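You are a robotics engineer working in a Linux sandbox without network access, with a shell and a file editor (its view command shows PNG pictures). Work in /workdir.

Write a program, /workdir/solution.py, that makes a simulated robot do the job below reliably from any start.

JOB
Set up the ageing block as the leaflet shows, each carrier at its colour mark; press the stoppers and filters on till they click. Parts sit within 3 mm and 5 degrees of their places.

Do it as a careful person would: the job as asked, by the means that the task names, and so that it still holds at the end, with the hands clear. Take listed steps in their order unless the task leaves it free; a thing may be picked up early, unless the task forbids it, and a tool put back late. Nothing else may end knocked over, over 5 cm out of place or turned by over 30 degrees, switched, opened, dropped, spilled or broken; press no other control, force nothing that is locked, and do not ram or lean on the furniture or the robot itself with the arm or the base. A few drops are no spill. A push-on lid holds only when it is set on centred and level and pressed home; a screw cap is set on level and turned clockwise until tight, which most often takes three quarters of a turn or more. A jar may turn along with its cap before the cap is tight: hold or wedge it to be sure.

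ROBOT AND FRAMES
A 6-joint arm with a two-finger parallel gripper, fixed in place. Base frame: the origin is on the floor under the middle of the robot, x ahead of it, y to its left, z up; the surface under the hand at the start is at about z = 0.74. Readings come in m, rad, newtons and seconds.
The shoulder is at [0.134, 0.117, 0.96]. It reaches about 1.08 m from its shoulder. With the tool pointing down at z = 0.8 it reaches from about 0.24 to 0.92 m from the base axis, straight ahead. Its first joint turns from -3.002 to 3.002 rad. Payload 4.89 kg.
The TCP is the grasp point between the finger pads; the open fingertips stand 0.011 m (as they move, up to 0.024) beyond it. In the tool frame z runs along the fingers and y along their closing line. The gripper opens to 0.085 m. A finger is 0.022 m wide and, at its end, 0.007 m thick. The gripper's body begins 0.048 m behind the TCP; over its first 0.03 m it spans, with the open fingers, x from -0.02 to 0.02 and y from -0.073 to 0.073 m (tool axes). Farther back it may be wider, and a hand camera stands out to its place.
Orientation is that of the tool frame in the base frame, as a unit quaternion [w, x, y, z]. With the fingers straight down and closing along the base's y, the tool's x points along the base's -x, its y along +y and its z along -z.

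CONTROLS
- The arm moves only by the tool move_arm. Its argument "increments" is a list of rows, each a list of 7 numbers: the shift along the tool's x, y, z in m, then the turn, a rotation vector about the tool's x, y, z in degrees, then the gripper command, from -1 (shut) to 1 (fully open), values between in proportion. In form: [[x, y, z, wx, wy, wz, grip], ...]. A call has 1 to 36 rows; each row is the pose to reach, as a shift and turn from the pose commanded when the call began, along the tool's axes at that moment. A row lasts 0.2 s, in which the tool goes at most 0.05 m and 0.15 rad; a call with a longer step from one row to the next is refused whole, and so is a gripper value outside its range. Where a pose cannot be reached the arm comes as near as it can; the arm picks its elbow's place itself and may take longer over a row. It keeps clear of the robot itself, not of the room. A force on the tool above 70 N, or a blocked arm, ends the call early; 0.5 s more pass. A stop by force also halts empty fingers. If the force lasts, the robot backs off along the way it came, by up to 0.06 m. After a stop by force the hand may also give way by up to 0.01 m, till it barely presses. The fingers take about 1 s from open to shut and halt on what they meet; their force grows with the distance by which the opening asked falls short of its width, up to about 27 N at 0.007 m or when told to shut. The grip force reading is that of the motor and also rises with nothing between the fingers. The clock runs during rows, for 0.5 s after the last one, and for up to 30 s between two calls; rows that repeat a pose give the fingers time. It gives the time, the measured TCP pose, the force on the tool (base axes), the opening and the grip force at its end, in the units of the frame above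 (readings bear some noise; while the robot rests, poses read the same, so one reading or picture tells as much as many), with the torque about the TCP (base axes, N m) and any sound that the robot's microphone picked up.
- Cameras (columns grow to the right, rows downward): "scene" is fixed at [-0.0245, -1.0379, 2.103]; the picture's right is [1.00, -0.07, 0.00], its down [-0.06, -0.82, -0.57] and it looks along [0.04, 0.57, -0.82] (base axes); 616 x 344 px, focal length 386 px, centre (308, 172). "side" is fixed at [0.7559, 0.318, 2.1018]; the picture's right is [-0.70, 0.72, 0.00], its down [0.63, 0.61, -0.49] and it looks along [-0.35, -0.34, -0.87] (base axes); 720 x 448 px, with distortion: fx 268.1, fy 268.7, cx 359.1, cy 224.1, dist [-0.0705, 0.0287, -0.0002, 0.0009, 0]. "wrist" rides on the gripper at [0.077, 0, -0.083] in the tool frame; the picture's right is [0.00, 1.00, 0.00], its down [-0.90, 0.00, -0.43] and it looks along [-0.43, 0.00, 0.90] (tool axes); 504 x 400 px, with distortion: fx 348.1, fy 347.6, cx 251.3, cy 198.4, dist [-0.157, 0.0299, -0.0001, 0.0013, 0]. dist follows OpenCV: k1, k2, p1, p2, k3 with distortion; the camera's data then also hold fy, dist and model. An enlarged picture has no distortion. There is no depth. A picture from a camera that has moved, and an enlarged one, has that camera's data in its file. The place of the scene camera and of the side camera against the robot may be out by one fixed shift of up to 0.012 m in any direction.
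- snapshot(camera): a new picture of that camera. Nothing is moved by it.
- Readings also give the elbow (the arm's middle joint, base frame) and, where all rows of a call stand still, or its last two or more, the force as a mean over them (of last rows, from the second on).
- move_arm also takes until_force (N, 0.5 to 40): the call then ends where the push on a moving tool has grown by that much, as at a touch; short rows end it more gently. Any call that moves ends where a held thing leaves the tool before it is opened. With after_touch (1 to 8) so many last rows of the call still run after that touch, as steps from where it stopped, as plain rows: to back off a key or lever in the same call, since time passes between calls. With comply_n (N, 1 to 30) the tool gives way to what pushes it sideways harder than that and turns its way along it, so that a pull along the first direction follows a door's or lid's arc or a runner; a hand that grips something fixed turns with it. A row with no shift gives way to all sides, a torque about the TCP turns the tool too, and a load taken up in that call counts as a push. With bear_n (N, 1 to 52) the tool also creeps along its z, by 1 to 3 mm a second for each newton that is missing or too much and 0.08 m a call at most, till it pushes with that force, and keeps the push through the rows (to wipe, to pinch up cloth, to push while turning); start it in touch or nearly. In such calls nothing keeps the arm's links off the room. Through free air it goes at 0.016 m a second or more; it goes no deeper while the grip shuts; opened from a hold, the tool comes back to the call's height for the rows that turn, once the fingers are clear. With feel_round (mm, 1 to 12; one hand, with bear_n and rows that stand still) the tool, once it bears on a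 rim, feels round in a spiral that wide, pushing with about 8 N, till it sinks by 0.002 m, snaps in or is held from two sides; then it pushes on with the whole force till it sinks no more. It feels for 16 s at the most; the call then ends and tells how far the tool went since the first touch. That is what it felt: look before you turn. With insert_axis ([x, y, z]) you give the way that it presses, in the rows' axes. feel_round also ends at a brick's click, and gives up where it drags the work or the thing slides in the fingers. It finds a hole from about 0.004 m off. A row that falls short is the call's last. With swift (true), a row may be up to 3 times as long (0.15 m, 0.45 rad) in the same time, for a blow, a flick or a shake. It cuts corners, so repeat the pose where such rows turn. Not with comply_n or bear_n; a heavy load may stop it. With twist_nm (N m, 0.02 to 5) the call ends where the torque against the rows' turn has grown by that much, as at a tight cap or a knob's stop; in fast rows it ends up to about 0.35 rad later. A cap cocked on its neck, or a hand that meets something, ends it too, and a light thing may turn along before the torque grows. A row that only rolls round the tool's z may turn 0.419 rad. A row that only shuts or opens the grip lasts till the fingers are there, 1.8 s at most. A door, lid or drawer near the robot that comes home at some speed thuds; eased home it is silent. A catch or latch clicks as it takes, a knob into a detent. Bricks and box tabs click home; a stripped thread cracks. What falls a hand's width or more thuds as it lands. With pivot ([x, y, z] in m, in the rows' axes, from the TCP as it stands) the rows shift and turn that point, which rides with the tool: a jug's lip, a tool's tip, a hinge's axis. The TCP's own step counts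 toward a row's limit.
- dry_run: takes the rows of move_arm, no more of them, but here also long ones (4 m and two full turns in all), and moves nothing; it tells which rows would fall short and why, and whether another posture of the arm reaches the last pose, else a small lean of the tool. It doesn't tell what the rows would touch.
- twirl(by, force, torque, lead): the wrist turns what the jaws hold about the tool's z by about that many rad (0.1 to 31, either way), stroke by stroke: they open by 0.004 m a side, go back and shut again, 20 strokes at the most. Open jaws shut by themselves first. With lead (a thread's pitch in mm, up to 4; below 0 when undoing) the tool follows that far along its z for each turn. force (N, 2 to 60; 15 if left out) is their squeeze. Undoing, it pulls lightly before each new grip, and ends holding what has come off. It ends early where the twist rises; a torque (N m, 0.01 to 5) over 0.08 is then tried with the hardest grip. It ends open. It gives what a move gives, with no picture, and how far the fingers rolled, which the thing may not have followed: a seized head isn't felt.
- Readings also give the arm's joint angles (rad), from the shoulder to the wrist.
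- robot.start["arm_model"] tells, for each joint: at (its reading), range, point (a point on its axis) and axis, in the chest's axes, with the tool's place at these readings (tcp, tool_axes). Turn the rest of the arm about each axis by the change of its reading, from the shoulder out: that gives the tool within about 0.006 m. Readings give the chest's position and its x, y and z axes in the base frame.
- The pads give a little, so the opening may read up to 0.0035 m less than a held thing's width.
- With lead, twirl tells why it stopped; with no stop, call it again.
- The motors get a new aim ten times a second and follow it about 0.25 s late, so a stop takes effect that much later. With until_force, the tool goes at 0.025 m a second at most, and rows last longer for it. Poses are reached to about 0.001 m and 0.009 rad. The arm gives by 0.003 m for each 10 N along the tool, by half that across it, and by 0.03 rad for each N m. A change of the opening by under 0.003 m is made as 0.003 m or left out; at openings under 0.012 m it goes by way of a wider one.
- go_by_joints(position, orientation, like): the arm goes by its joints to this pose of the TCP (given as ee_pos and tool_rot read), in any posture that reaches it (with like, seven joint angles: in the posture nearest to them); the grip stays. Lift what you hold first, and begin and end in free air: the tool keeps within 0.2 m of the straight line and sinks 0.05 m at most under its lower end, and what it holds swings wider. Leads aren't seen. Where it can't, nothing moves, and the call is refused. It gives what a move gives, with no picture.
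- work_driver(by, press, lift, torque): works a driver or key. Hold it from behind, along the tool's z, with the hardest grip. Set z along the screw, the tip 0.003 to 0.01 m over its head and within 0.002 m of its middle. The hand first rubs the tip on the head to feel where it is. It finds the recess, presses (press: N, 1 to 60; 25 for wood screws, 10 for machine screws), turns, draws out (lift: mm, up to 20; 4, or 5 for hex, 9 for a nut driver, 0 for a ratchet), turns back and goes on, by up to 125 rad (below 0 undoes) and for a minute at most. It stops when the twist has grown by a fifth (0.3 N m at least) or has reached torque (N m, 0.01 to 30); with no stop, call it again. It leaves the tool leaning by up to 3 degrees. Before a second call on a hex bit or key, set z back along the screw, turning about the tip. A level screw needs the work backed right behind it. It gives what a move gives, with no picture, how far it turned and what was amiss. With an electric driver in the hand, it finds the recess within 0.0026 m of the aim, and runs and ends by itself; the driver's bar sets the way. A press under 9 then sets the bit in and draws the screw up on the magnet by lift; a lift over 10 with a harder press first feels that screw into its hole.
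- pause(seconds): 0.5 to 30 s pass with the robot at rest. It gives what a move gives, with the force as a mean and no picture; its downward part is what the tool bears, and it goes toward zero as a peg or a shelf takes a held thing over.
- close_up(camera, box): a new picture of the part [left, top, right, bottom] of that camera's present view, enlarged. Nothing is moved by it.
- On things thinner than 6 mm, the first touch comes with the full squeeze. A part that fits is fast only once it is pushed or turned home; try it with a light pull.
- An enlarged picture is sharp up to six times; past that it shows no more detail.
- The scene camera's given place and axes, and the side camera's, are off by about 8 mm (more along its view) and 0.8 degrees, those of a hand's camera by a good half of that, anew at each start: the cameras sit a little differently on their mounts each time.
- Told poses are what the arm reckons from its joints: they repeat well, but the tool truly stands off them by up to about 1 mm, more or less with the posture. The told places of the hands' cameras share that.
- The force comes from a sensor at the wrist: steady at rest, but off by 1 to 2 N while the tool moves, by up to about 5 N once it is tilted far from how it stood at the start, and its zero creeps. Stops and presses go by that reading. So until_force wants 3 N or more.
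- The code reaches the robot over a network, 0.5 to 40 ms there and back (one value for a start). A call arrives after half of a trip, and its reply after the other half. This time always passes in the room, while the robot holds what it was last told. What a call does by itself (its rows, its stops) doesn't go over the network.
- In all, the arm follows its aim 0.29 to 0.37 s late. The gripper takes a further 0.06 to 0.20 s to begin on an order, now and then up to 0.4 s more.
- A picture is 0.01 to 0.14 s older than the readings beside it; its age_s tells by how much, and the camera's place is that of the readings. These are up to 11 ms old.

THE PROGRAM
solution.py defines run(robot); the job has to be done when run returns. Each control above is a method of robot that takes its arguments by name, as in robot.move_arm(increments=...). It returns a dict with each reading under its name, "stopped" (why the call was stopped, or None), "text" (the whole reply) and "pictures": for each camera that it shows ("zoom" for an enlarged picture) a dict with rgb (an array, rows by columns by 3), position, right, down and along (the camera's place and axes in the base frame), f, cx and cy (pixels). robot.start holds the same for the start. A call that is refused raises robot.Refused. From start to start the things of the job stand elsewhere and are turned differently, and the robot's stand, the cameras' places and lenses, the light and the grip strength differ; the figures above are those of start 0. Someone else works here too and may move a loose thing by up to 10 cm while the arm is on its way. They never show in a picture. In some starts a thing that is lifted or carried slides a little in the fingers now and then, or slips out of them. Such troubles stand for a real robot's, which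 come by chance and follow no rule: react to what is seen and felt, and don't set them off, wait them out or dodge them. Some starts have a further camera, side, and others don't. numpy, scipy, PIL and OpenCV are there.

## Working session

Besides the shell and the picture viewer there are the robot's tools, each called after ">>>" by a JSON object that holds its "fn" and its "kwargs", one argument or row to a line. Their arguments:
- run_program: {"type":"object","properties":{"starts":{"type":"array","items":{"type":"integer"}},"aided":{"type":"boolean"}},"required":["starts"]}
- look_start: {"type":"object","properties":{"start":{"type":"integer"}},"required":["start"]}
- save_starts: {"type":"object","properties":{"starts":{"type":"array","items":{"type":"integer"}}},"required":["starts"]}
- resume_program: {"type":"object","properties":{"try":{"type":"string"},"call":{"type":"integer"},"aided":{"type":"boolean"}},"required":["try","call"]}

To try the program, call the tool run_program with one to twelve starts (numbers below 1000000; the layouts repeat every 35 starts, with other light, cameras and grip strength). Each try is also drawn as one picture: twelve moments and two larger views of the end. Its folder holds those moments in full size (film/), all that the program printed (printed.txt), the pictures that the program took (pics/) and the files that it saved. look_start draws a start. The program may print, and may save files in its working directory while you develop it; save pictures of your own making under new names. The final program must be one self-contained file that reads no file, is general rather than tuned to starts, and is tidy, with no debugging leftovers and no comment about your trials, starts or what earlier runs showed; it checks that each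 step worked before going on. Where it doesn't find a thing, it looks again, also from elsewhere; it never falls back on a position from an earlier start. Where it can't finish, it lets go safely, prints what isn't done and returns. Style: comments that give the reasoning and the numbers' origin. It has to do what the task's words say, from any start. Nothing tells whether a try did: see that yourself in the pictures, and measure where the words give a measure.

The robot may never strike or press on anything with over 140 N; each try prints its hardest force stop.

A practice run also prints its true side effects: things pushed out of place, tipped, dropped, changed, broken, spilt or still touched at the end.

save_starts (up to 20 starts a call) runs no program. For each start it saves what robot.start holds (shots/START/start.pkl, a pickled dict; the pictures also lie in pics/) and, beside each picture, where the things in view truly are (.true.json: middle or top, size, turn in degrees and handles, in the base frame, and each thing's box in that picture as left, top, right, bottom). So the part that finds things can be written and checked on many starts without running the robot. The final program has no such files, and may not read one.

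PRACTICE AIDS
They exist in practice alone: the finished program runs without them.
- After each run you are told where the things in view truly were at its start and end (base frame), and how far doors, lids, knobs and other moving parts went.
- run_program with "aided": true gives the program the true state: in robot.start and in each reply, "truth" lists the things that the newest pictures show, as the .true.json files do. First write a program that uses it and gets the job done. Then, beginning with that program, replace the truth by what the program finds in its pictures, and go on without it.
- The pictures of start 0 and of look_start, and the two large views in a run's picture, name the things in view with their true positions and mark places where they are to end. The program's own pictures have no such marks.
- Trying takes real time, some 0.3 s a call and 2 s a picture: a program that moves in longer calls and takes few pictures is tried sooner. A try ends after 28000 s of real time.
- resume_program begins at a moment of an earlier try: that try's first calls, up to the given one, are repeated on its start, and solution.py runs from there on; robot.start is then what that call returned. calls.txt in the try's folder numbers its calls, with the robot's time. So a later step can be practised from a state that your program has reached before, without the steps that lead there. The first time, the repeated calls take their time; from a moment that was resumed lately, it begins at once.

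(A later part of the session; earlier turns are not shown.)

View /workdir/runs/053_start5266/film.png

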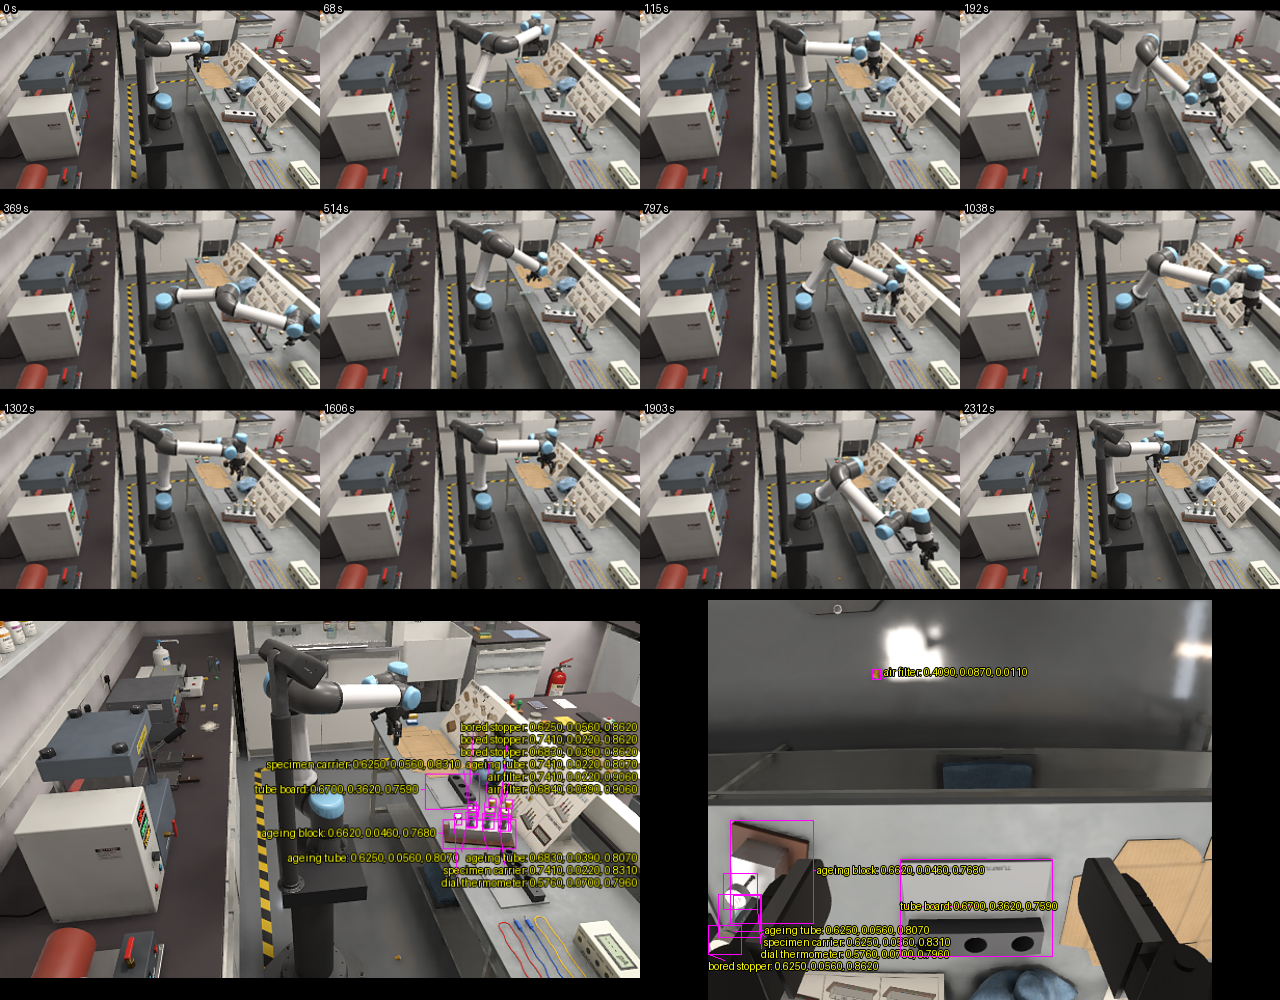

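```bash
cd /workdir; python - <<'E'
import glob,re,numpy as np
n=0
for f in sorted(glob.glob('runs/0[2345]*/log.txt')):
    L=open(f).read().split('\n'); n+=1
    for i,l in enumerate(L):
        if 'TROUBLE' in l and 'left the tool' in l:
            tk=[x for x in L[:i] if ' taken ' in x][-1]; kind=tk.split()[2]
            ins=[x for x in L[:i] if ' inspect '+kind in x][-1]
            pos=re.search(r'\[(.*?)\]\s+\S+\s*$',L[i-1]) if '!!' in L[i-1] else None
            later=[re.search(r'\[(.*?)\] (\S+)',x).groups() for x in L[i:] if ' inspect '+kind in x and float(x.split()[3])>0.65][:1]
            print(f.split('/')[1],kind,'dt',int(l.split()[0])-int(tk.split()[0]),re.search(r'row \d+',l)[0],'from',re.search(r'\[(.*?)\]',ins)[1],'| at',pos[1] if pos else 'lift',('thud '*L[i-1].count('thud')),'| found',later)
print(n)
E
grep -n -B3 -A10 "TROUBLE the arm was stopped" runs/053_start5267/log.txt | cut -c1-150
```

```text
022_start14 stopper dt 2 row 3 from  0.652 -0.127  0.754 | at lift  | found [(' 0.652 -0.173  0.754', '0.1578')]
022_start18 thermometer dt 2 row 2 from  0.638 -0.651  0.75  | at lift  | found []
023_start31 thermometer dt 1 row 1 from  0.945 -0.479  0.749 | at lift  | found []
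025_start14 stopper dt 4 row 5 from  0.654 -0.338  0.764 | at  0.651 -0.318  1.006  | found [(' 0.651 -0.309  0.747', '21.9')]
025_start14 stopper dt 7 row 18 from  0.651 -0.304  0.759 | at  0.652 -0.19   1.026 thud thud  | found []
025_start22 stopper dt 2 row 2 from  0.733 -0.139  0.755 | at lift  | found [(' 0.733 -0.138  0.755', '0.1236')]
025_start22 stopper dt 2 row 2 from  0.72  -0.067  0.755 | at lift  | found [(' 0.717 -0.076  0.755', '0.2134')]
032_start14 stopper dt 12 row 13 from 0.603 0.02  0.754 | at  0.628 -0.199  0.827 thud  | found [(' 0.685 -0.155  0.756', '70.41')]
033_start39 tube dt 2 row 2 from 0.593 0.281 0.796 | at lift  | found [('0.593 0.281 0.796', '0.07476')]
034_start49 carrier dt 2 row 2 from  0.733 -0.493  0.823 | at lift  | found [(' 0.734 -0.493  0.823', '0.11')]
036_start48 thermometer dt 2 row 2 from 0.461 0.405 0.749 | at lift  | found []
036_start48 tube dt 2 row 2 from 0.144 0.643 0.794 | at lift  | found [('0.143 0.643 0.794', '0.2747')]
038_start48 thermometer dt 2 row 2 from 0.564 0.306 0.754 | at lift  | found []
038_start48 filter dt 5 row 9 from 0.72  0.477 0.752 | at 0.496 0.546 0.994 thud  | found [('0.586 0.544 0.753', '179.6')]
038_start70 tube dt 1 row 2 from  0.654 -0.311  0.796 | at lift  | found [(' 0.655 -0.31   0.796', '0.179')]
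040_start1059 carrier dt 6 row 12 from  0.815 -0.536  0.823 | at  0.71  -0.302  0.944  | found [('0.726 0.011 0.823', '0.1414')]
041_start1058 stopper dt 4 row 5 from  0.603 -0.216  0.762 | at  0.591 -0.267  0.997  | found [(' 0.61  -0.219  0.762', '0.353')]
041_start1059 carrier dt 1 row 1 from  0.736 -0.08   0.752 | at lift  | found [(' 0.732 -0.079  0.753', '97.8')]
041_start1059 carrier dt 1 row 1 from  0.733 -0.078  0.752 | at lift  | found [(' 0.707 -0.725  0.744', '91.63')]
045_start1104 tube dt 3 row 3 from  0.772 -0.05   0.804 | at lift  | found [(' 0.773 -0.047  0.804', '0.05514')]
046_start2125 carrier dt 3 row 2 from  0.779 -0.336  0.823 | at lift  | found [(' 0.778 -0.336  0.823', '0.1513')]
046_start2132 tube dt 3 row 2 from 0.699 0.234 0.796 | at lift  | found [('0.701 0.231 0.796', '0.05223')]
053_start5253 stopper dt 3 row 3 from  0.626 -0.003  0.762 | at lift  | found [(' 0.626 -0.002  0.762', '0.6777')]
053_start5266 filter dt 6 row 11 from  0.657 -0.221  0.761 | at  0.687 -0.001  0.988 thud thud  | found [(' 0.887 -0.172  0.753', '0.3331')]
053_start5267 filter dt 7 row 13 from  0.715 -0.622  0.761 | at  0.799 -0.311  0.997 thud thud  | found [(' 0.625 -0.413  0.753', '179.6')]
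130
139-956 grip filter 0.0237 0.024 0 33.5 [-0.2 -1.   1.2] 
140-956 taken filter 0.9055 [ 0.103  0.819 -0.005] [0.519 0.008 0.283] [0.005 0.   ] [n061]
141-963 !! thud, thud stopped in row 13: the held thing left the tool; the commanded pose is now the measured one [ 0.799 -0.311  0.997] 0 
142:963 TROUBLE the arm was stopped on its way (stopped in row 13: the held thing left the tool; the commanded pose is now the measured one) 
143-999 candidate filter 1.29 [ 0.625 -0.414  0.754] 
144-1021 inspect filter 1.318 [ 0.625 -0.413  0.753] 179.6 0.001403 
145-1039 inspect filter 1.216 [ 0.876 -0.422  0.753] 0.2102 0.0002243 
146-1039 plan filter 0.1446 True 0.03516 7.709 7.5 
147-1046 hover filter [0.906] 0.0001688 True [n062]
148-1051 grip filter 0.0237 0.024 0.03516 33.4 [ 0.7 -1.   0.2] 
149-1051 taken filter 0.7458 [-0.492  0.363  0.053] [0.069 0.015 0.039] [0.006 0.   ] [n063]
150-1058 held filter 0.8746 [-0.179 -0.064 -0.578] [ 0.071  0.258 -0.025] first 0.8746 other 0.8751 [n064]
151-1058 target 0.9627 [ 0.175 -0.367  0.   ] [ 0.286 -1.023] [n065]
152-1071 !! snap stopped in row 11: the force on the tool changed by as much as was asked; the commanded pose now lies on the row's line, as far along
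```

```bash
cd /workdir && ls && wc -l src/* && cat src/f_motion*
```

```text
__pycache__
build.sh
cache
calq.py
dev.py
drv
e.py
edit.py
extremes.py
falsepos.py
fitx.py
flipsim.py
kin.py
kin0.py
lib0.py
lst.py
lst2.py
margin.py
mem.py
mont.py
o0
o1
pics
plansim.py
ps1.txt
ps2.txt
runs
scores.py
shots
show.py
solution.py
src
src_ctx6_backup
src_pre041
src_run032
src_run033
src_run034
src_run035
src_run036
src_run038
src_run041
src_run045
src_run047
src_run052
start0
stopscore.py
summ.py
t.py
t2.py
t44.py
t59.py
t62.py
t79.py
t_held.py
t_held2.py
t_hue.py
t_lat.py
t_one.py
t_sc.py
t_th.py
t_th2.py
t_th3.py
t_tip.py
t_tip2.py
tcal.py
tcal2.py
tcal3.py
tcal4.py
tcal5.py
tcal6.py
tcal7.py
    89 src/a_head.py
    68 src/b_arm.py
   214 src/c_picture.py
   211 src/d_shapes.py
   168 src/e_world.py
   219 src/f_motion.py
   206 src/g_survey.py
    73 src/h_clutter.py
   200 src/i_grips.py
   334 src/j_find.py
   399 src/k_hands.py
   191 src/l_job.py
  2372 total

# ---------------------------------------------------------------- moving and looking

class Trouble(Exception):
    """A step that didn't work and may be tried again."""


# A fit to a useless picture may end in a numerical error; that is a failed step like any other.
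MISHAPS = (Trouble, ValueError, IndexError, cv2.error)
OPEN = 0.085
# Moves across the bench pass above this height: the finished block's filters reach 0.92.
CRUISE = 0.95
# The wrist camera in the tool frame, and its lean toward the fingers (from the robot's data).
LENS, LENS_LEAN = np.array([0.077, 0.0, -0.083]), 25.5
# What is looked at is put this many degrees above the picture's middle, clear of the fingers.
AIM_HIGH = 9.5
# How much a turn of each joint counts in choosing among poses.
EFFORT = np.array([1, 1, 0.7, 0.4, 0.4, 0.3])


def hand_axes(yaw, lean):
    """Fingers down, leaning by lean (degrees) toward yaw (rad), the camera on the other side."""
    lean = np.radians(lean)
    z = np.sin(lean)[..., None] * level(yaw) - np.cos(lean)[..., None] * UP
    return frame(z, level(yaw + np.pi / 2))


def bearing(point):
    return np.arctan2(point[1] - SHOULDER[1], point[0] - SHOULDER[0])


class Arm:
    def __init__(self, robot, world):
        self.robot, self.world = robot, world
        self.reading = robot.start
        # The camera's shift and turn on its mount, then how far each joint stands off its reading.
        self.errors = np.zeros(12)
        # The camera's latest data, and the opening last asked of the fingers.
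        self.lens, self.asked = None, OPEN
        # The part in the fingers, its pose in the tool frame, the grip, and its apparent size and squash.
        self.held, self.hold, self.grip, self.looks = None, None, None, None
        self.clicked = False

    @property
    def told(self):
        w, x, y, z = self.reading["tool_rot"]
        return Pose(self.reading["ee_pos"], Rotation.from_quat([x, y, z, w]).as_matrix())

    @property
    def pose(self):
        return strayed(self.told, self.errors[6:])

    @property
    def joints(self):
        return np.delete(self.reading["joint angles"], 2)

    @property
    def opening(self):
        return self.reading["opening"]

    @property
    def force(self):
        return np.array(self.reading["contact_force"])

    def load(self):
        """Spheres over the held part, in the tool frame."""
        if self.held is None:
            return None
        spheres = self.held.kind.spheres()
        return np.column_stack([self.hold(spheres[:, :3]), spheres[:, 3]])

    def rows(self, poses, rest=1, **options):
        """One call of move_arm through these poses, reckoned from the present reading."""
        start, *aims = [strayed(pose, -self.errors[6:]) for pose in (self.pose, *poses)]
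        grip = 2 * self.asked / OPEN - 1
        steps = [start.inverse() * aim for aim in aims]
        rows = [[*map(float, step.at), *map(float, np.degrees(rotvec(step.axes))), float(grip)] for step in steps]
        try:
            self.reading = self.robot.move_arm(increments=rows + rows[-1:] * rest, **options)
        except self.robot.Refused as refusal:
            raise Trouble(f"a move was refused ({refusal})")
        self.clicked |= any(word in str(self.reading.get("heard")) for word in ("snap", "click"))
        return self.reading["stopped"]

    def follow(self, poses, **options):
        """Goes through poses in calls of at most 34 rows and well under half a turn."""
        while poses:
            turned = [norm(rotvec(self.pose.axes.T @ pose.axes)) > 2.6 for pose in poses[:34]]
            count = max(turned.index(True), 1) if any(turned) else 34
            # Each call begins from a reading, which may be a little off the last row; a row may
            # go 0.05 m and 0.15 rad at most.
            first = self.between(self.pose, poses[0], 0.049, 0.147)
            if self.rows(first + poses[1:count], **options):
                return self.reading["stopped"]
            poses = poses[count:]
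        return None

    @staticmethod
    def between(start, goal, step=0.04, swing=0.12):
        shift, spin = goal.at - start.at, rotvec(goal.axes @ start.axes.T)
        count = int(np.ceil(max(norm(shift) / step, norm(spin) / swing, 1e-6)))
        return [start.nudged(np.concatenate([shift, spin]) * k / count) for k in range(1, count + 1)]

    def line(self, goal, step=0.03, **options):
        """Goes straight to goal; tells why it stopped short, if it did."""
        return self.follow(self.between(self.pose, goal, step), **options)

    def settle(self, goal, within=0.0003):
        """Takes out what is left between the reading and goal."""
        for _ in range(3):
            if norm(goal.at - self.pose.at) < within and norm(rotvec(goal.axes @ self.pose.axes.T)) < 0.003:
                break
            self.line(goal)

    def set_fingers(self, opening):
        self.asked = float(np.clip(opening, 0, OPEN))
        # A stop may come before the fingers are there.
        for _ in range(3):
            if not self.rows([self.pose], rest=2):
                break

    def lowest(self, q):
        at, axes, _ = forward(q)
        spheres = hand_spheres(round(self.opening, 3))
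        spheres = spheres if self.held is None else np.vstack([spheres, self.load()])
        return (at[:, None, 2] + axes[:, 2] @ spheres[:, :3].T - spheres[:, 3]).min(1)

    def clearance(self, q):
        return np.minimum(*self.world.room(q, round(self.opening, 3), (self.held,), self.load()))

    def raised(self, pose, height):
        """Joint angles for the pose lifted till the hand is above height, drawn in if out of reach."""
        q = inverse(pose.at, pose.axes)[0]
        lift = height - self.lowest(q[None])[0]
        ways, fits = inverse(pose.at + lift * UP - np.outer(span(0, 0.3, 0.01), level(bearing(pose.at))), pose.axes)
        return ways[fits.argmax()] if lift > 0 else q

    def route(self, goal):
        """The legs (up, across, down) of a way to goal as joint angles, at the least height that is clear."""
        def through(*corners):
            steps = [max(np.abs(b - a) @ [1, 1, 0.7, 0.3, 0.3, 0.15], 0.015) for a, b in zip(corners, corners[1:])]
            return np.vstack([a + (b - a) * span(0, 1, 0.015 / step)[:, None]
                              for a, b, step in zip(corners, corners[1:], steps)])

        start, end = inverse(self.pose.at, self.pose.axes)[0], inverse(goal.at, goal.axes)[0]
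        ends = self.clearance(np.array([start, end]))
        best = None
        for height in (BENCH, CRUISE, CRUISE + 0.06, CRUISE + 0.12, CRUISE + 0.2):
            # Turning the joints evenly bends the way, so the upright legs are pinned every 0.04 m.
            up, down = ([self.raised(pose, z) for z in span(BENCH, height, 0.04)] for pose in (self.pose, goal))
            legs = through(start, *up), through(up[-1], down[-1]), through(*down[::-1], end)
            path = np.vstack(legs)
            at = forward(path)[0]
            # Near its ends the way can't have more room than they have.
            wanted = np.minimum(0.03, np.minimum(ends[0] - 0.003 + 0.1 * norm(at - at[0]),
                                                 ends[1] - 0.003 + 0.1 * norm(at - at[-1])))
            short = (wanted - self.clearance(path)).max()
            # Things may have been moved, so a long way across never runs low.
            if norm(at[0, :2] - at[-1, :2]) > 0.1 or np.abs(end - start)[5] > 0.8:
                short = max(short, CRUISE - 0.03 - self.lowest(legs[1]).min())
            if best is None or short < best[0]:
                best = short, legs
            if short <= 0:
                break
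        if best[0] > 0.02:
            raise Trouble("there is no clear way for the arm")
        return [leg for leg in best[1] if np.ptp(leg, axis=0).max() > 0.01]

    def travel(self, goal):
        """Goes to goal through free air."""
        poses = [self.pose]
        for leg in self.route(goal):
            path = [Pose(at, axes) for at, axes in zip(*forward(leg)[:2])]
            # The arm follows 0.3 s late; a row at rest before each further leg keeps it from cutting the corner.
            poses += poses[1:][-1:]
            for here, then in zip(path, path[1:]):
                if norm(then.at - poses[-1].at) > 0.045 or norm(rotvec(then.axes @ poses[-1].axes.T)) > 0.135:
                    poses.append(here)
            poses.append(path[-1])
        stopped = self.follow(poses[1:] + [goal])
        if stopped:
            raise Trouble(f"the arm was stopped on its way ({stopped})")

    def snapshot(self):
        self.lens = self.robot.snapshot(camera="wrist")["pictures"]["wrist"]
        return Picture(self.lens, self.told, self.opening, self.errors)

    def close_up(self, points, margin):
        """An enlarged picture of these points with margin (m) around them."""
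        lens, tool = self.lens, self.pose
        size = np.array(lens["rgb"].shape[1::-1])
        camera = Pose(tool(LENS), tool.axes @ turn([0, -np.radians(LENS_LEAN), 0]) @ turn(np.pi / 2 * UP))
        local = (camera * Pose(self.errors[:3], turn(self.errors[3:6]))).inverse()(np.reshape(points, (-1, 3)))
        depth = np.maximum(local[:, 2:], 0.03)
        plane = np.clip(np.vstack([(local[:, :2] + sign * margin) / depth for sign in (-1, 1)]), -1, 1)
        distorted = plane * (1 + lens["dist"][0] * (plane ** 2).sum(1, keepdims=True))
        pixels = distorted * lens["f"] + (lens["cx"], lens["cy"])
        # Past six times an enlargement shows no more.
        half = size / 2 * np.clip((np.ptp(pixels, axis=0) / size).max(), 1 / 6, 1)
        middle = np.clip((pixels.min(0) + pixels.max(0)) / 2, half, size - half)
        box = [int(round(v)) for v in (*(middle - half), *(middle + half))]
        zoom = self.robot.close_up(camera="wrist", box=box)["pictures"]["zoom"]
        return Picture(zoom, self.told, self.opening, self.errors)

    def viewpoints(self, target, distances, slants=(15, 27, 39, 51, 62), yaws=span(-100, 100, 20)):
        """Free poses that look at target: (tool pose, direction of sight) for each."""
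        distance, slant, yaw = grid(distances, slants, yaws).T
        yaw = bearing(target) + np.radians(yaw)
        sight = hand_axes(yaw, slant)[..., 2]
        axes = hand_axes(yaw, slant + AIM_HIGH - LENS_LEAN)
        at = target - distance[:, None] * sight - axes @ LENS
        q, fits = inverse(at, axes)
        fits[fits] = (self.clearance(q[fits]) > 0.025) & (self.lowest(q[fits]) > 0.885)
        return [(Pose(a, b), s) for a, b, s in zip(at[fits], axes[fits], sight[fits])]

    def effort(self, pose):
        """How far the joints have to turn to get there."""
        return np.abs(inverse(pose.at, pose.axes)[0] - self.joints) @ EFFORT
```

```bash
cd /workdir; cat build.sh; ls runs | tail -30; df -h /workdir | tail -1
```

```text
#!/bin/sh
# build.sh [driver]: solution.py = src/*.py + a practice driver, or without one the final program (notes stripped)
if [ -n "$1" ]; then cat src/*.py $1 > solution.py; else cat src/*.py | grep -v -e '^ *note(' -e '# dbg$' > solution.py; fi
python3 -m py_compile solution.py
046_start2106
046_start2107
046_start2110
046_start2114
046_start2121
046_start2125
046_start2132
047_start3155
047_start3157
047_start3158
047_start3171
047_start3184
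047_start3190
047_start3206
052_start4283
052_start4312
052_start4458
052_start4522
052_start4610
052_start4655
052_start4830
052_start4865
053_start5251
053_start5252
053_start5253
053_start5254
053_start5265
053_start5266
053_start5267
053_start5268
/dev/vda        252G   16G   66G  20% /
```

```bash
cd /workdir && cat src/a_head.py src/b_arm.py src/e_world.py
```

```text
"""Sets up the air ageing block as its leaflet shows."""
import contextlib
import functools
import itertools

import cv2
import numpy as np
from scipy import fft, ndimage
from scipy.optimize import least_squares
from scipy.spatial import cKDTree
from scipy.spatial.transform import Rotation

UP = np.array([0.0, 0.0, 1.0])
BENCH = 0.74


# ---------------------------------------------------------------- geometry

def norm(v):
    return np.sqrt((v * v).sum(-1))


def unit(v):
    return v / np.maximum(norm(v), 1e-12)[..., None]


def turn(rotvec):
    return Rotation.from_rotvec(rotvec).as_matrix()


def rotvec(matrix):
    return Rotation.from_matrix(matrix).as_rotvec()


def level(yaw):
    """The level direction at this yaw."""
    return np.stack([np.cos(yaw), np.sin(yaw), np.zeros_like(yaw)], -1)


def frame(axis, side):
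    """Axes with z along axis and y as near to side as can be."""
    y = unit(side - (side * axis).sum(-1, keepdims=True) * axis)
    axis = np.broadcast_to(axis, y.shape)
    return np.stack([np.cross(y, axis), y, axis], -1)


def angle(a, b):
    return np.degrees(np.arccos(np.clip((a * b).sum(-1), -1, 1)))


def grid(*ranges):
    return np.stack(np.meshgrid(*ranges, indexing="ij"), -1).reshape(-1, len(ranges))


def span(low, high, step):
    return np.linspace(low, high, int(np.ceil((high - low) / step - 1e-9)) + 1)


def best_of(found):
    """Of (score, thing) pairs, the one with the highest score."""
    return max(found, key=lambda pair: pair[0])


class Pose:
    """A place and axes (columns)."""

    def __init__(self, at, axes):
        self.at, self.axes = np.asarray(at, float), np.asarray(axes, float)

    @property
    def axis(self):
        return self.axes[:, 2]

    def __call__(self, points):
        return np.asarray(points) @ self.axes.T + self.at

    def __mul__(self, other):
        return Pose(self(other.at), self.axes @ other.axes)

    def inverse(self):
        return Pose(-self.at @ self.axes, self.axes.T)

    def shifted(self, by):
        return Pose(self.at + by, self.axes)

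    def nudged(self, step):
        """Shifted by step[:3] and turned by step[3:], both in the outer axes."""
        return Pose(self.at + step[:3], turn(step[3:6]) @ self.axes)


# ---------------------------------------------------------------- the arm's shape

# Link lengths and joint ranges, worked out from robot.start["arm_model"].
SHOULDER = np.array([0.06, 0.0, 0.96])
UPPER, FORE, SIDE, WRIST, HAND = 0.425, 0.392, 0.134, 0.100, 0.242
# The ranges are narrowed to stay off the ends, the stretched elbow and the wrist's dead points.
JOINT_LOW = np.array([-2.6, -1.2, 0.16, -1.05, 0.45, -3.0])
JOINT_HIGH = np.array([2.6, 1.85, 2.55, 4.3, 2.69, 3.0])


def forward(q):
    """Joint angles (..., 6) -> TCP, tool axes and the chain elbow, wrist 1, wrist 2, wrist 3."""
    q = np.asarray(q, float)
    sin, cos = (lambda a: np.sin(a)[..., None]), (lambda a: np.cos(a)[..., None])
    out, side = level(q[..., 0]), level(q[..., 0] + np.pi / 2)
    fore, pitch = q[..., 1] + q[..., 2], q[..., 1] + q[..., 2] - q[..., 3]
    link = cos(pitch) * out - sin(pitch) * UP
    z = sin(q[..., 4]) * np.cross(side, link) + cos(q[..., 4]) * side
    x = -cos(q[..., 5]) * link - sin(q[..., 5]) * np.cross(z, link)
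    elbow = SHOULDER + UPPER * (sin(q[..., 1]) * out + cos(q[..., 1]) * UP)
    first = elbow + FORE * (sin(fore) * out + cos(fore) * UP)
    second = first + SIDE * side
    third = second + WRIST * link
    return third + HAND * z, np.stack([x, np.cross(z, x), z], -1), (elbow, first, second, third)


def inverse(at, axes):
    """Joint angles (elbow up) for TCP poses, and whether they lie within range."""
    x, z = axes[..., 0], axes[..., 2]
    wrist = at - HAND * z - SHOULDER
    q0 = np.arctan2(wrist[..., 1], wrist[..., 0]) - np.arcsin(SIDE / np.maximum(norm(wrist[..., :2]), SIDE))
    out, side = level(q0), level(q0 + np.pi / 2)
    pitch = np.arctan2(-(z * out).sum(-1), -z[..., 2])
    link = np.cos(pitch)[..., None] * out - np.sin(pitch)[..., None] * UP
    rest = wrist - WRIST * link
    far, high = (rest * out).sum(-1), rest[..., 2]
    bend = np.clip((far ** 2 + high ** 2 - UPPER ** 2 - FORE ** 2) / (2 * UPPER * FORE), -1, 1)
    q2 = np.arccos(bend)
    q1 = np.arctan2(far, high) - np.arctan2(FORE * np.sin(q2), UPPER + FORE * bend)
    q4 = np.arccos(np.clip((z * side).sum(-1), -1, 1))
    q5 = np.arctan2(-(x * np.cross(z, link)).sum(-1), -(x * link).sum(-1))
    q = np.stack([q0, q1, q2, q1 + q2 - pitch, q4, q5], -1)
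    return q, ((q > JOINT_LOW) & (q < JOINT_HIGH)).all(-1)


def strayed(tool, zeros):
    """Where the hand is when it reads this pose, if its joints stand off their readings by zeros (rad)."""
    q = inverse(tool.at, tool.axes)[0]
    return Pose(*forward(q + zeros)[:2]) * Pose(*forward(q)[:2]).inverse() * tool


def tip_depth(opening):
    """How far the fingertips stand beyond the TCP: 0.024 shut, 0.011 open, on the links' arc."""
    return np.sqrt(0.057 ** 2 - (opening / 2 - 0.0058) ** 2) - 0.0327


def finger_boxes(opening):
    """Pads, outer links and knuckles of both fingers as (low, high) corners in the tool frame."""
    half, tip = opening / 2, tip_depth(opening)
    wide = 0.064 + 0.11 * opening
    one = [((-0.011, half, tip - 0.020), (0.011, half + 0.008, tip)),
           ((-0.011, half, tip - 0.038), (0.011, half + 0.012, tip - 0.020)),
           ((-0.018, half + 0.002, tip - 0.056), (0.018, half + 0.028, tip - 0.038)),
           ((-0.020, 0.0, -0.100), (0.020, wide, -0.048))]
    other = [((lo[0], -hi[1], lo[2]), (hi[0], -lo[1], hi[2])) for lo, hi in one]
    return np.array(one + other)


# ---------------------------------------------------------------- room to move

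@functools.lru_cache(64)
def hand_spheres(opening):
    """Spheres (centre in the tool frame, radius) that cover the hand; the fingers come first."""
    half, tip = opening / 2, tip_depth(opening)
    finger = [(x, half + y, tip, 0.0) for x in (-0.0105, 0.0105) for y in (0.0, 0.007)]
    finger += [(x, half + r, tip - back, r) for x in (-0.007, 0.0, 0.007)
               for back, r in ((0.004, 0.004), (0.011, 0.004), (0.019, 0.005), (0.029, 0.006))]
    finger += [(x, half + 0.014, tip - 0.049, 0.014) for x in (-0.005, 0.005)]
    finger += [(0.0, y, z, 0.021) for y in (0.022, 0.043 + 0.11 * opening) for z in (-0.067, -0.087)]
    body = [(0.0, 0.0, -0.068, 0.021)] + [(0.0, 0.0, z, 0.043) for z in span(-0.27, -0.105, 0.03)]
    body += [(0.083, 0.0, -0.095, 0.023), (0.055, 0.0, -0.11, 0.012)]
    body += [(-0.043, y, z, 0.017) for y in (-0.009, 0.009) for z in (-0.09, -0.11)]
    return np.array(finger + [(x, -y, z, r) for x, y, z, r in finger] + body)


# Of those spheres each finger has 22.
FINGER_SPHERES = 44
# How far each finger stands off a part before it shuts and after it opens, where there is room for that.
GAPE = 0.007


def fingertips(opening):
    """The middles of the fingers' ends in the tool frame."""
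    return np.array([(0, side * (opening / 2 + 0.0035), tip_depth(opening)) for side in (-1, 1)])


def arm_spheres(q):
    """Centres and radii of spheres over the wrist and the forearm."""
    elbow, first, second, third = forward(q)[2]
    links = [(second, third, (-0.2, 0.2, 0.6), 0.045), (first, second, (-0.1, 0.3, 0.65), 0.048),
             (first, elbow, (0.12, 0.25, 0.4, 0.6), 0.045)]
    return (np.stack([a + (b - a) * share for a, b, shares, _ in links for share in shares], -2),
            np.array([radius for _, _, shares, radius in links for _ in shares]))


class World:
    """What is known to stand on the bench."""

    CELL = 0.008

    def __init__(self):
        self.fixtures, self.parts = {}, []
        self.cloud, self.clutter, self.bench_colour = None, None, None
        self.corner = np.array([-0.4, -1.4, BENCH])
        # How far the hand may be planned into the clutter's outline, and how wide it is planned to open.
        self.brush, self.gape = 0.0, GAPE
        # Where the fingertips were at grips that failed: something too low to be mapped may lie there.
        self.snags = np.empty((0, 3))

    def move_block(self, pose):
        """What sits in the block goes along with it."""
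        step = pose * self.fixtures.get(BLOCK, pose).inverse()
        self.fixtures[BLOCK] = pose
        for part in self.parts:
            if part.placed:
                part.pose = step * part.pose

    def solids(self, skip=(), boards=True):
        """Each solid's pose and half sizes: three for a box, radius and half height if round."""
        for fixture, pose in self.fixtures.items():
            for low, high in fixture.boxes[:2 if boards or fixture is BLOCK else 1]:
                yield Pose(pose((low + high) / 2), pose.axes), (high - low) / 2
        for part in self.parts:
            if part not in skip and part.pose is not None:
                for low, high, radius in part.kind.solids:
                    yield (Pose(part.pose((low + high) / 2 * UP), part.pose.axes),
                           np.array([radius, (high - low) / 2]))
                if part.kind.plates is not None:
                    yield Pose(part.pose(-0.035 * UP), part.pose.axes), np.array([0.011, 0.035])

    def gaps(self, points, skip=(), within=0.09, boards=True):
        """Distances from points to the nearest known thing, the bench top aside."""
        flat = points.reshape(-1, 3)
        gap = np.full(len(flat), within)
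        low, high = flat.min(0, initial=9) - within, flat.max(0, initial=-9) + within
        for pose, half in self.solids(skip, boards):
            if (pose.at + norm(half) < low).any() or (pose.at - norm(half) > high).any():
                continue
            near = np.flatnonzero((np.abs(flat - pose.at) < norm(half) + within).all(1))
            local = np.abs((flat[near] - pose.at) @ pose.axes)
            if len(half) == 2:
                local = np.stack([np.hypot(local[:, 0], local[:, 1]), local[:, 2]], 1)
            over = local - half
            gap[near] = np.minimum(gap[near], norm(np.maximum(over, 0)) + np.minimum(over.max(1), 0))
        return gap.reshape(points.shape[:-1])

    def clutter_gaps(self, points):
        """Distances from points to whatever else the stereo pictures showed."""
        if self.clutter is None:
            return np.ones(points.shape[:-1])
        cells = (points.reshape(-1, 3) - self.corner) / self.CELL - 0.5
        return ndimage.map_coordinates(self.clutter, cells.T, order=1, mode="nearest").reshape(points.shape[:-1])

    def set_clutter(self, points):
        """Takes all beneath these points as solid."""
        shape = (225, 350, 70)
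        cells = np.floor((points - self.corner) / self.CELL).astype(int)
        cells = cells[((cells >= 0) & (cells < shape)).all(1)]
        top = np.full(shape[:2], -1)
        np.maximum.at(top, (cells[:, 0], cells[:, 1]), cells[:, 2])
        # Plain faces give no points, and the fingers hide the tops of tall things: gaps of
        # 0.04 m are closed, and of 0.13 m between what stands over 0.16 m high.
        top = np.maximum(ndimage.grey_closing(top, size=5), ndimage.grey_closing(np.where(top > 20, top, -1), size=17))
        # Squared distances within each level, then across to the levels below; 0.1 m is far enough.
        far = 13
        levels = np.dstack([cv2.distanceTransform(np.uint8(top < k), cv2.DIST_L2, cv2.DIST_MASK_PRECISE)
                            for k in range(shape[2])]).clip(0, far) ** 2
        for k in reversed(range(shape[2])):
            steps = np.arange(min(k, far) + 1)
            levels[..., k] = (np.sqrt((levels[..., k - steps] + steps ** 2).min(-1)) - 0.5) * self.CELL
        self.clutter = levels

    def room(self, q, opening, skip=(), load=None):
        """The least clearance of the fingers and of the rest of the robot at joint angles q (n, 6).

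        load: spheres of a held part, in the tool frame; they count with the rest."""
        at, axes, _ = forward(q)
        spheres = hand_spheres(opening) if load is None else np.vstack([hand_spheres(opening), load])
        links, link_radii = arm_spheres(q)
        centres = np.concatenate([at[:, None] + spheres[:, :3] @ axes.transpose(0, 2, 1), links], 1)
        radii = np.concatenate([spheres[:, 3], link_radii])
        gap = np.minimum(self.gaps(centres, skip, within=0.08), centres[..., 2] - BENCH) - radii
        other = self.clutter_gaps(centres) - radii + self.brush
        # The stereo points are only good to some 8 mm, so fingers may come that much nearer.
        return (np.minimum(gap, other + 0.008)[:, :FINGER_SPHERES].min(1),
                np.minimum(gap, other)[:, FINGER_SPHERES:].min(1))

    def in_sight(self, points, camera, skip=(), clutter=True):
        """Whether no known thing stands between each point and the camera (glass doesn't count)."""
        skip = list(skip) + [part for part in self.parts if part.kind.glass]
        steps = np.concatenate([span(0.004, 0.06, 0.004), span(0.066, 0.2, 0.007)])
        line = points[..., None, :] + steps[:, None] * unit(camera - points)[..., None, :]
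        clear = self.gaps(line, skip, within=0.002).min(-1) > 0
        # Clutter is mapped coarsely, so only what lies well inside it counts as hidden.
        return clear & (self.clutter_gaps(line[..., 6::2, :]).min(-1) > -0.003) if clutter else clear

    def loose(self):
        """The parts whose places are known and that don't sit in the block yet."""
        return [part for part in self.parts if part.pose is not None and not part.placed]

    def strike_out(self, picture):
        """Takes the fixtures' edges out of a picture, so that no part is fitted to them."""
        picture.strike_out([pose(line) for fixture, pose in self.fixtures.items() for line in fixture.lines])
        return picture

    def taken(self, part, pose):
        """Whether the part at this pose would run through a loose one or one of its own kind."""
        others = World()
        others.parts = [other for other in self.parts
                        if other is not part and (other.kind is part.kind or not other.placed)]
        return others.gaps(pose(part.kind.spheres()[:, :3])).min() < 0.001

    def floors(self, place):
        """The heights on which something at this place may rest."""
        low = float(self.floor(place))
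        return sorted({low, max(low, float(self.floor(place, 0)))})

    def floor(self, points, box=1):
        """The height under each point of the bench or a fixture's base (box 1) or top (box 0)."""
        height = np.full(np.shape(points)[:-1], BENCH)
        for fixture, pose in self.fixtures.items():
            low, high = fixture.boxes[box]
            local = pose.inverse()(points)[..., :2]
            height = np.where(((local > low[:2]) & (local < high[:2])).all(-1), fixture.top + high[2], height)
        return height
```

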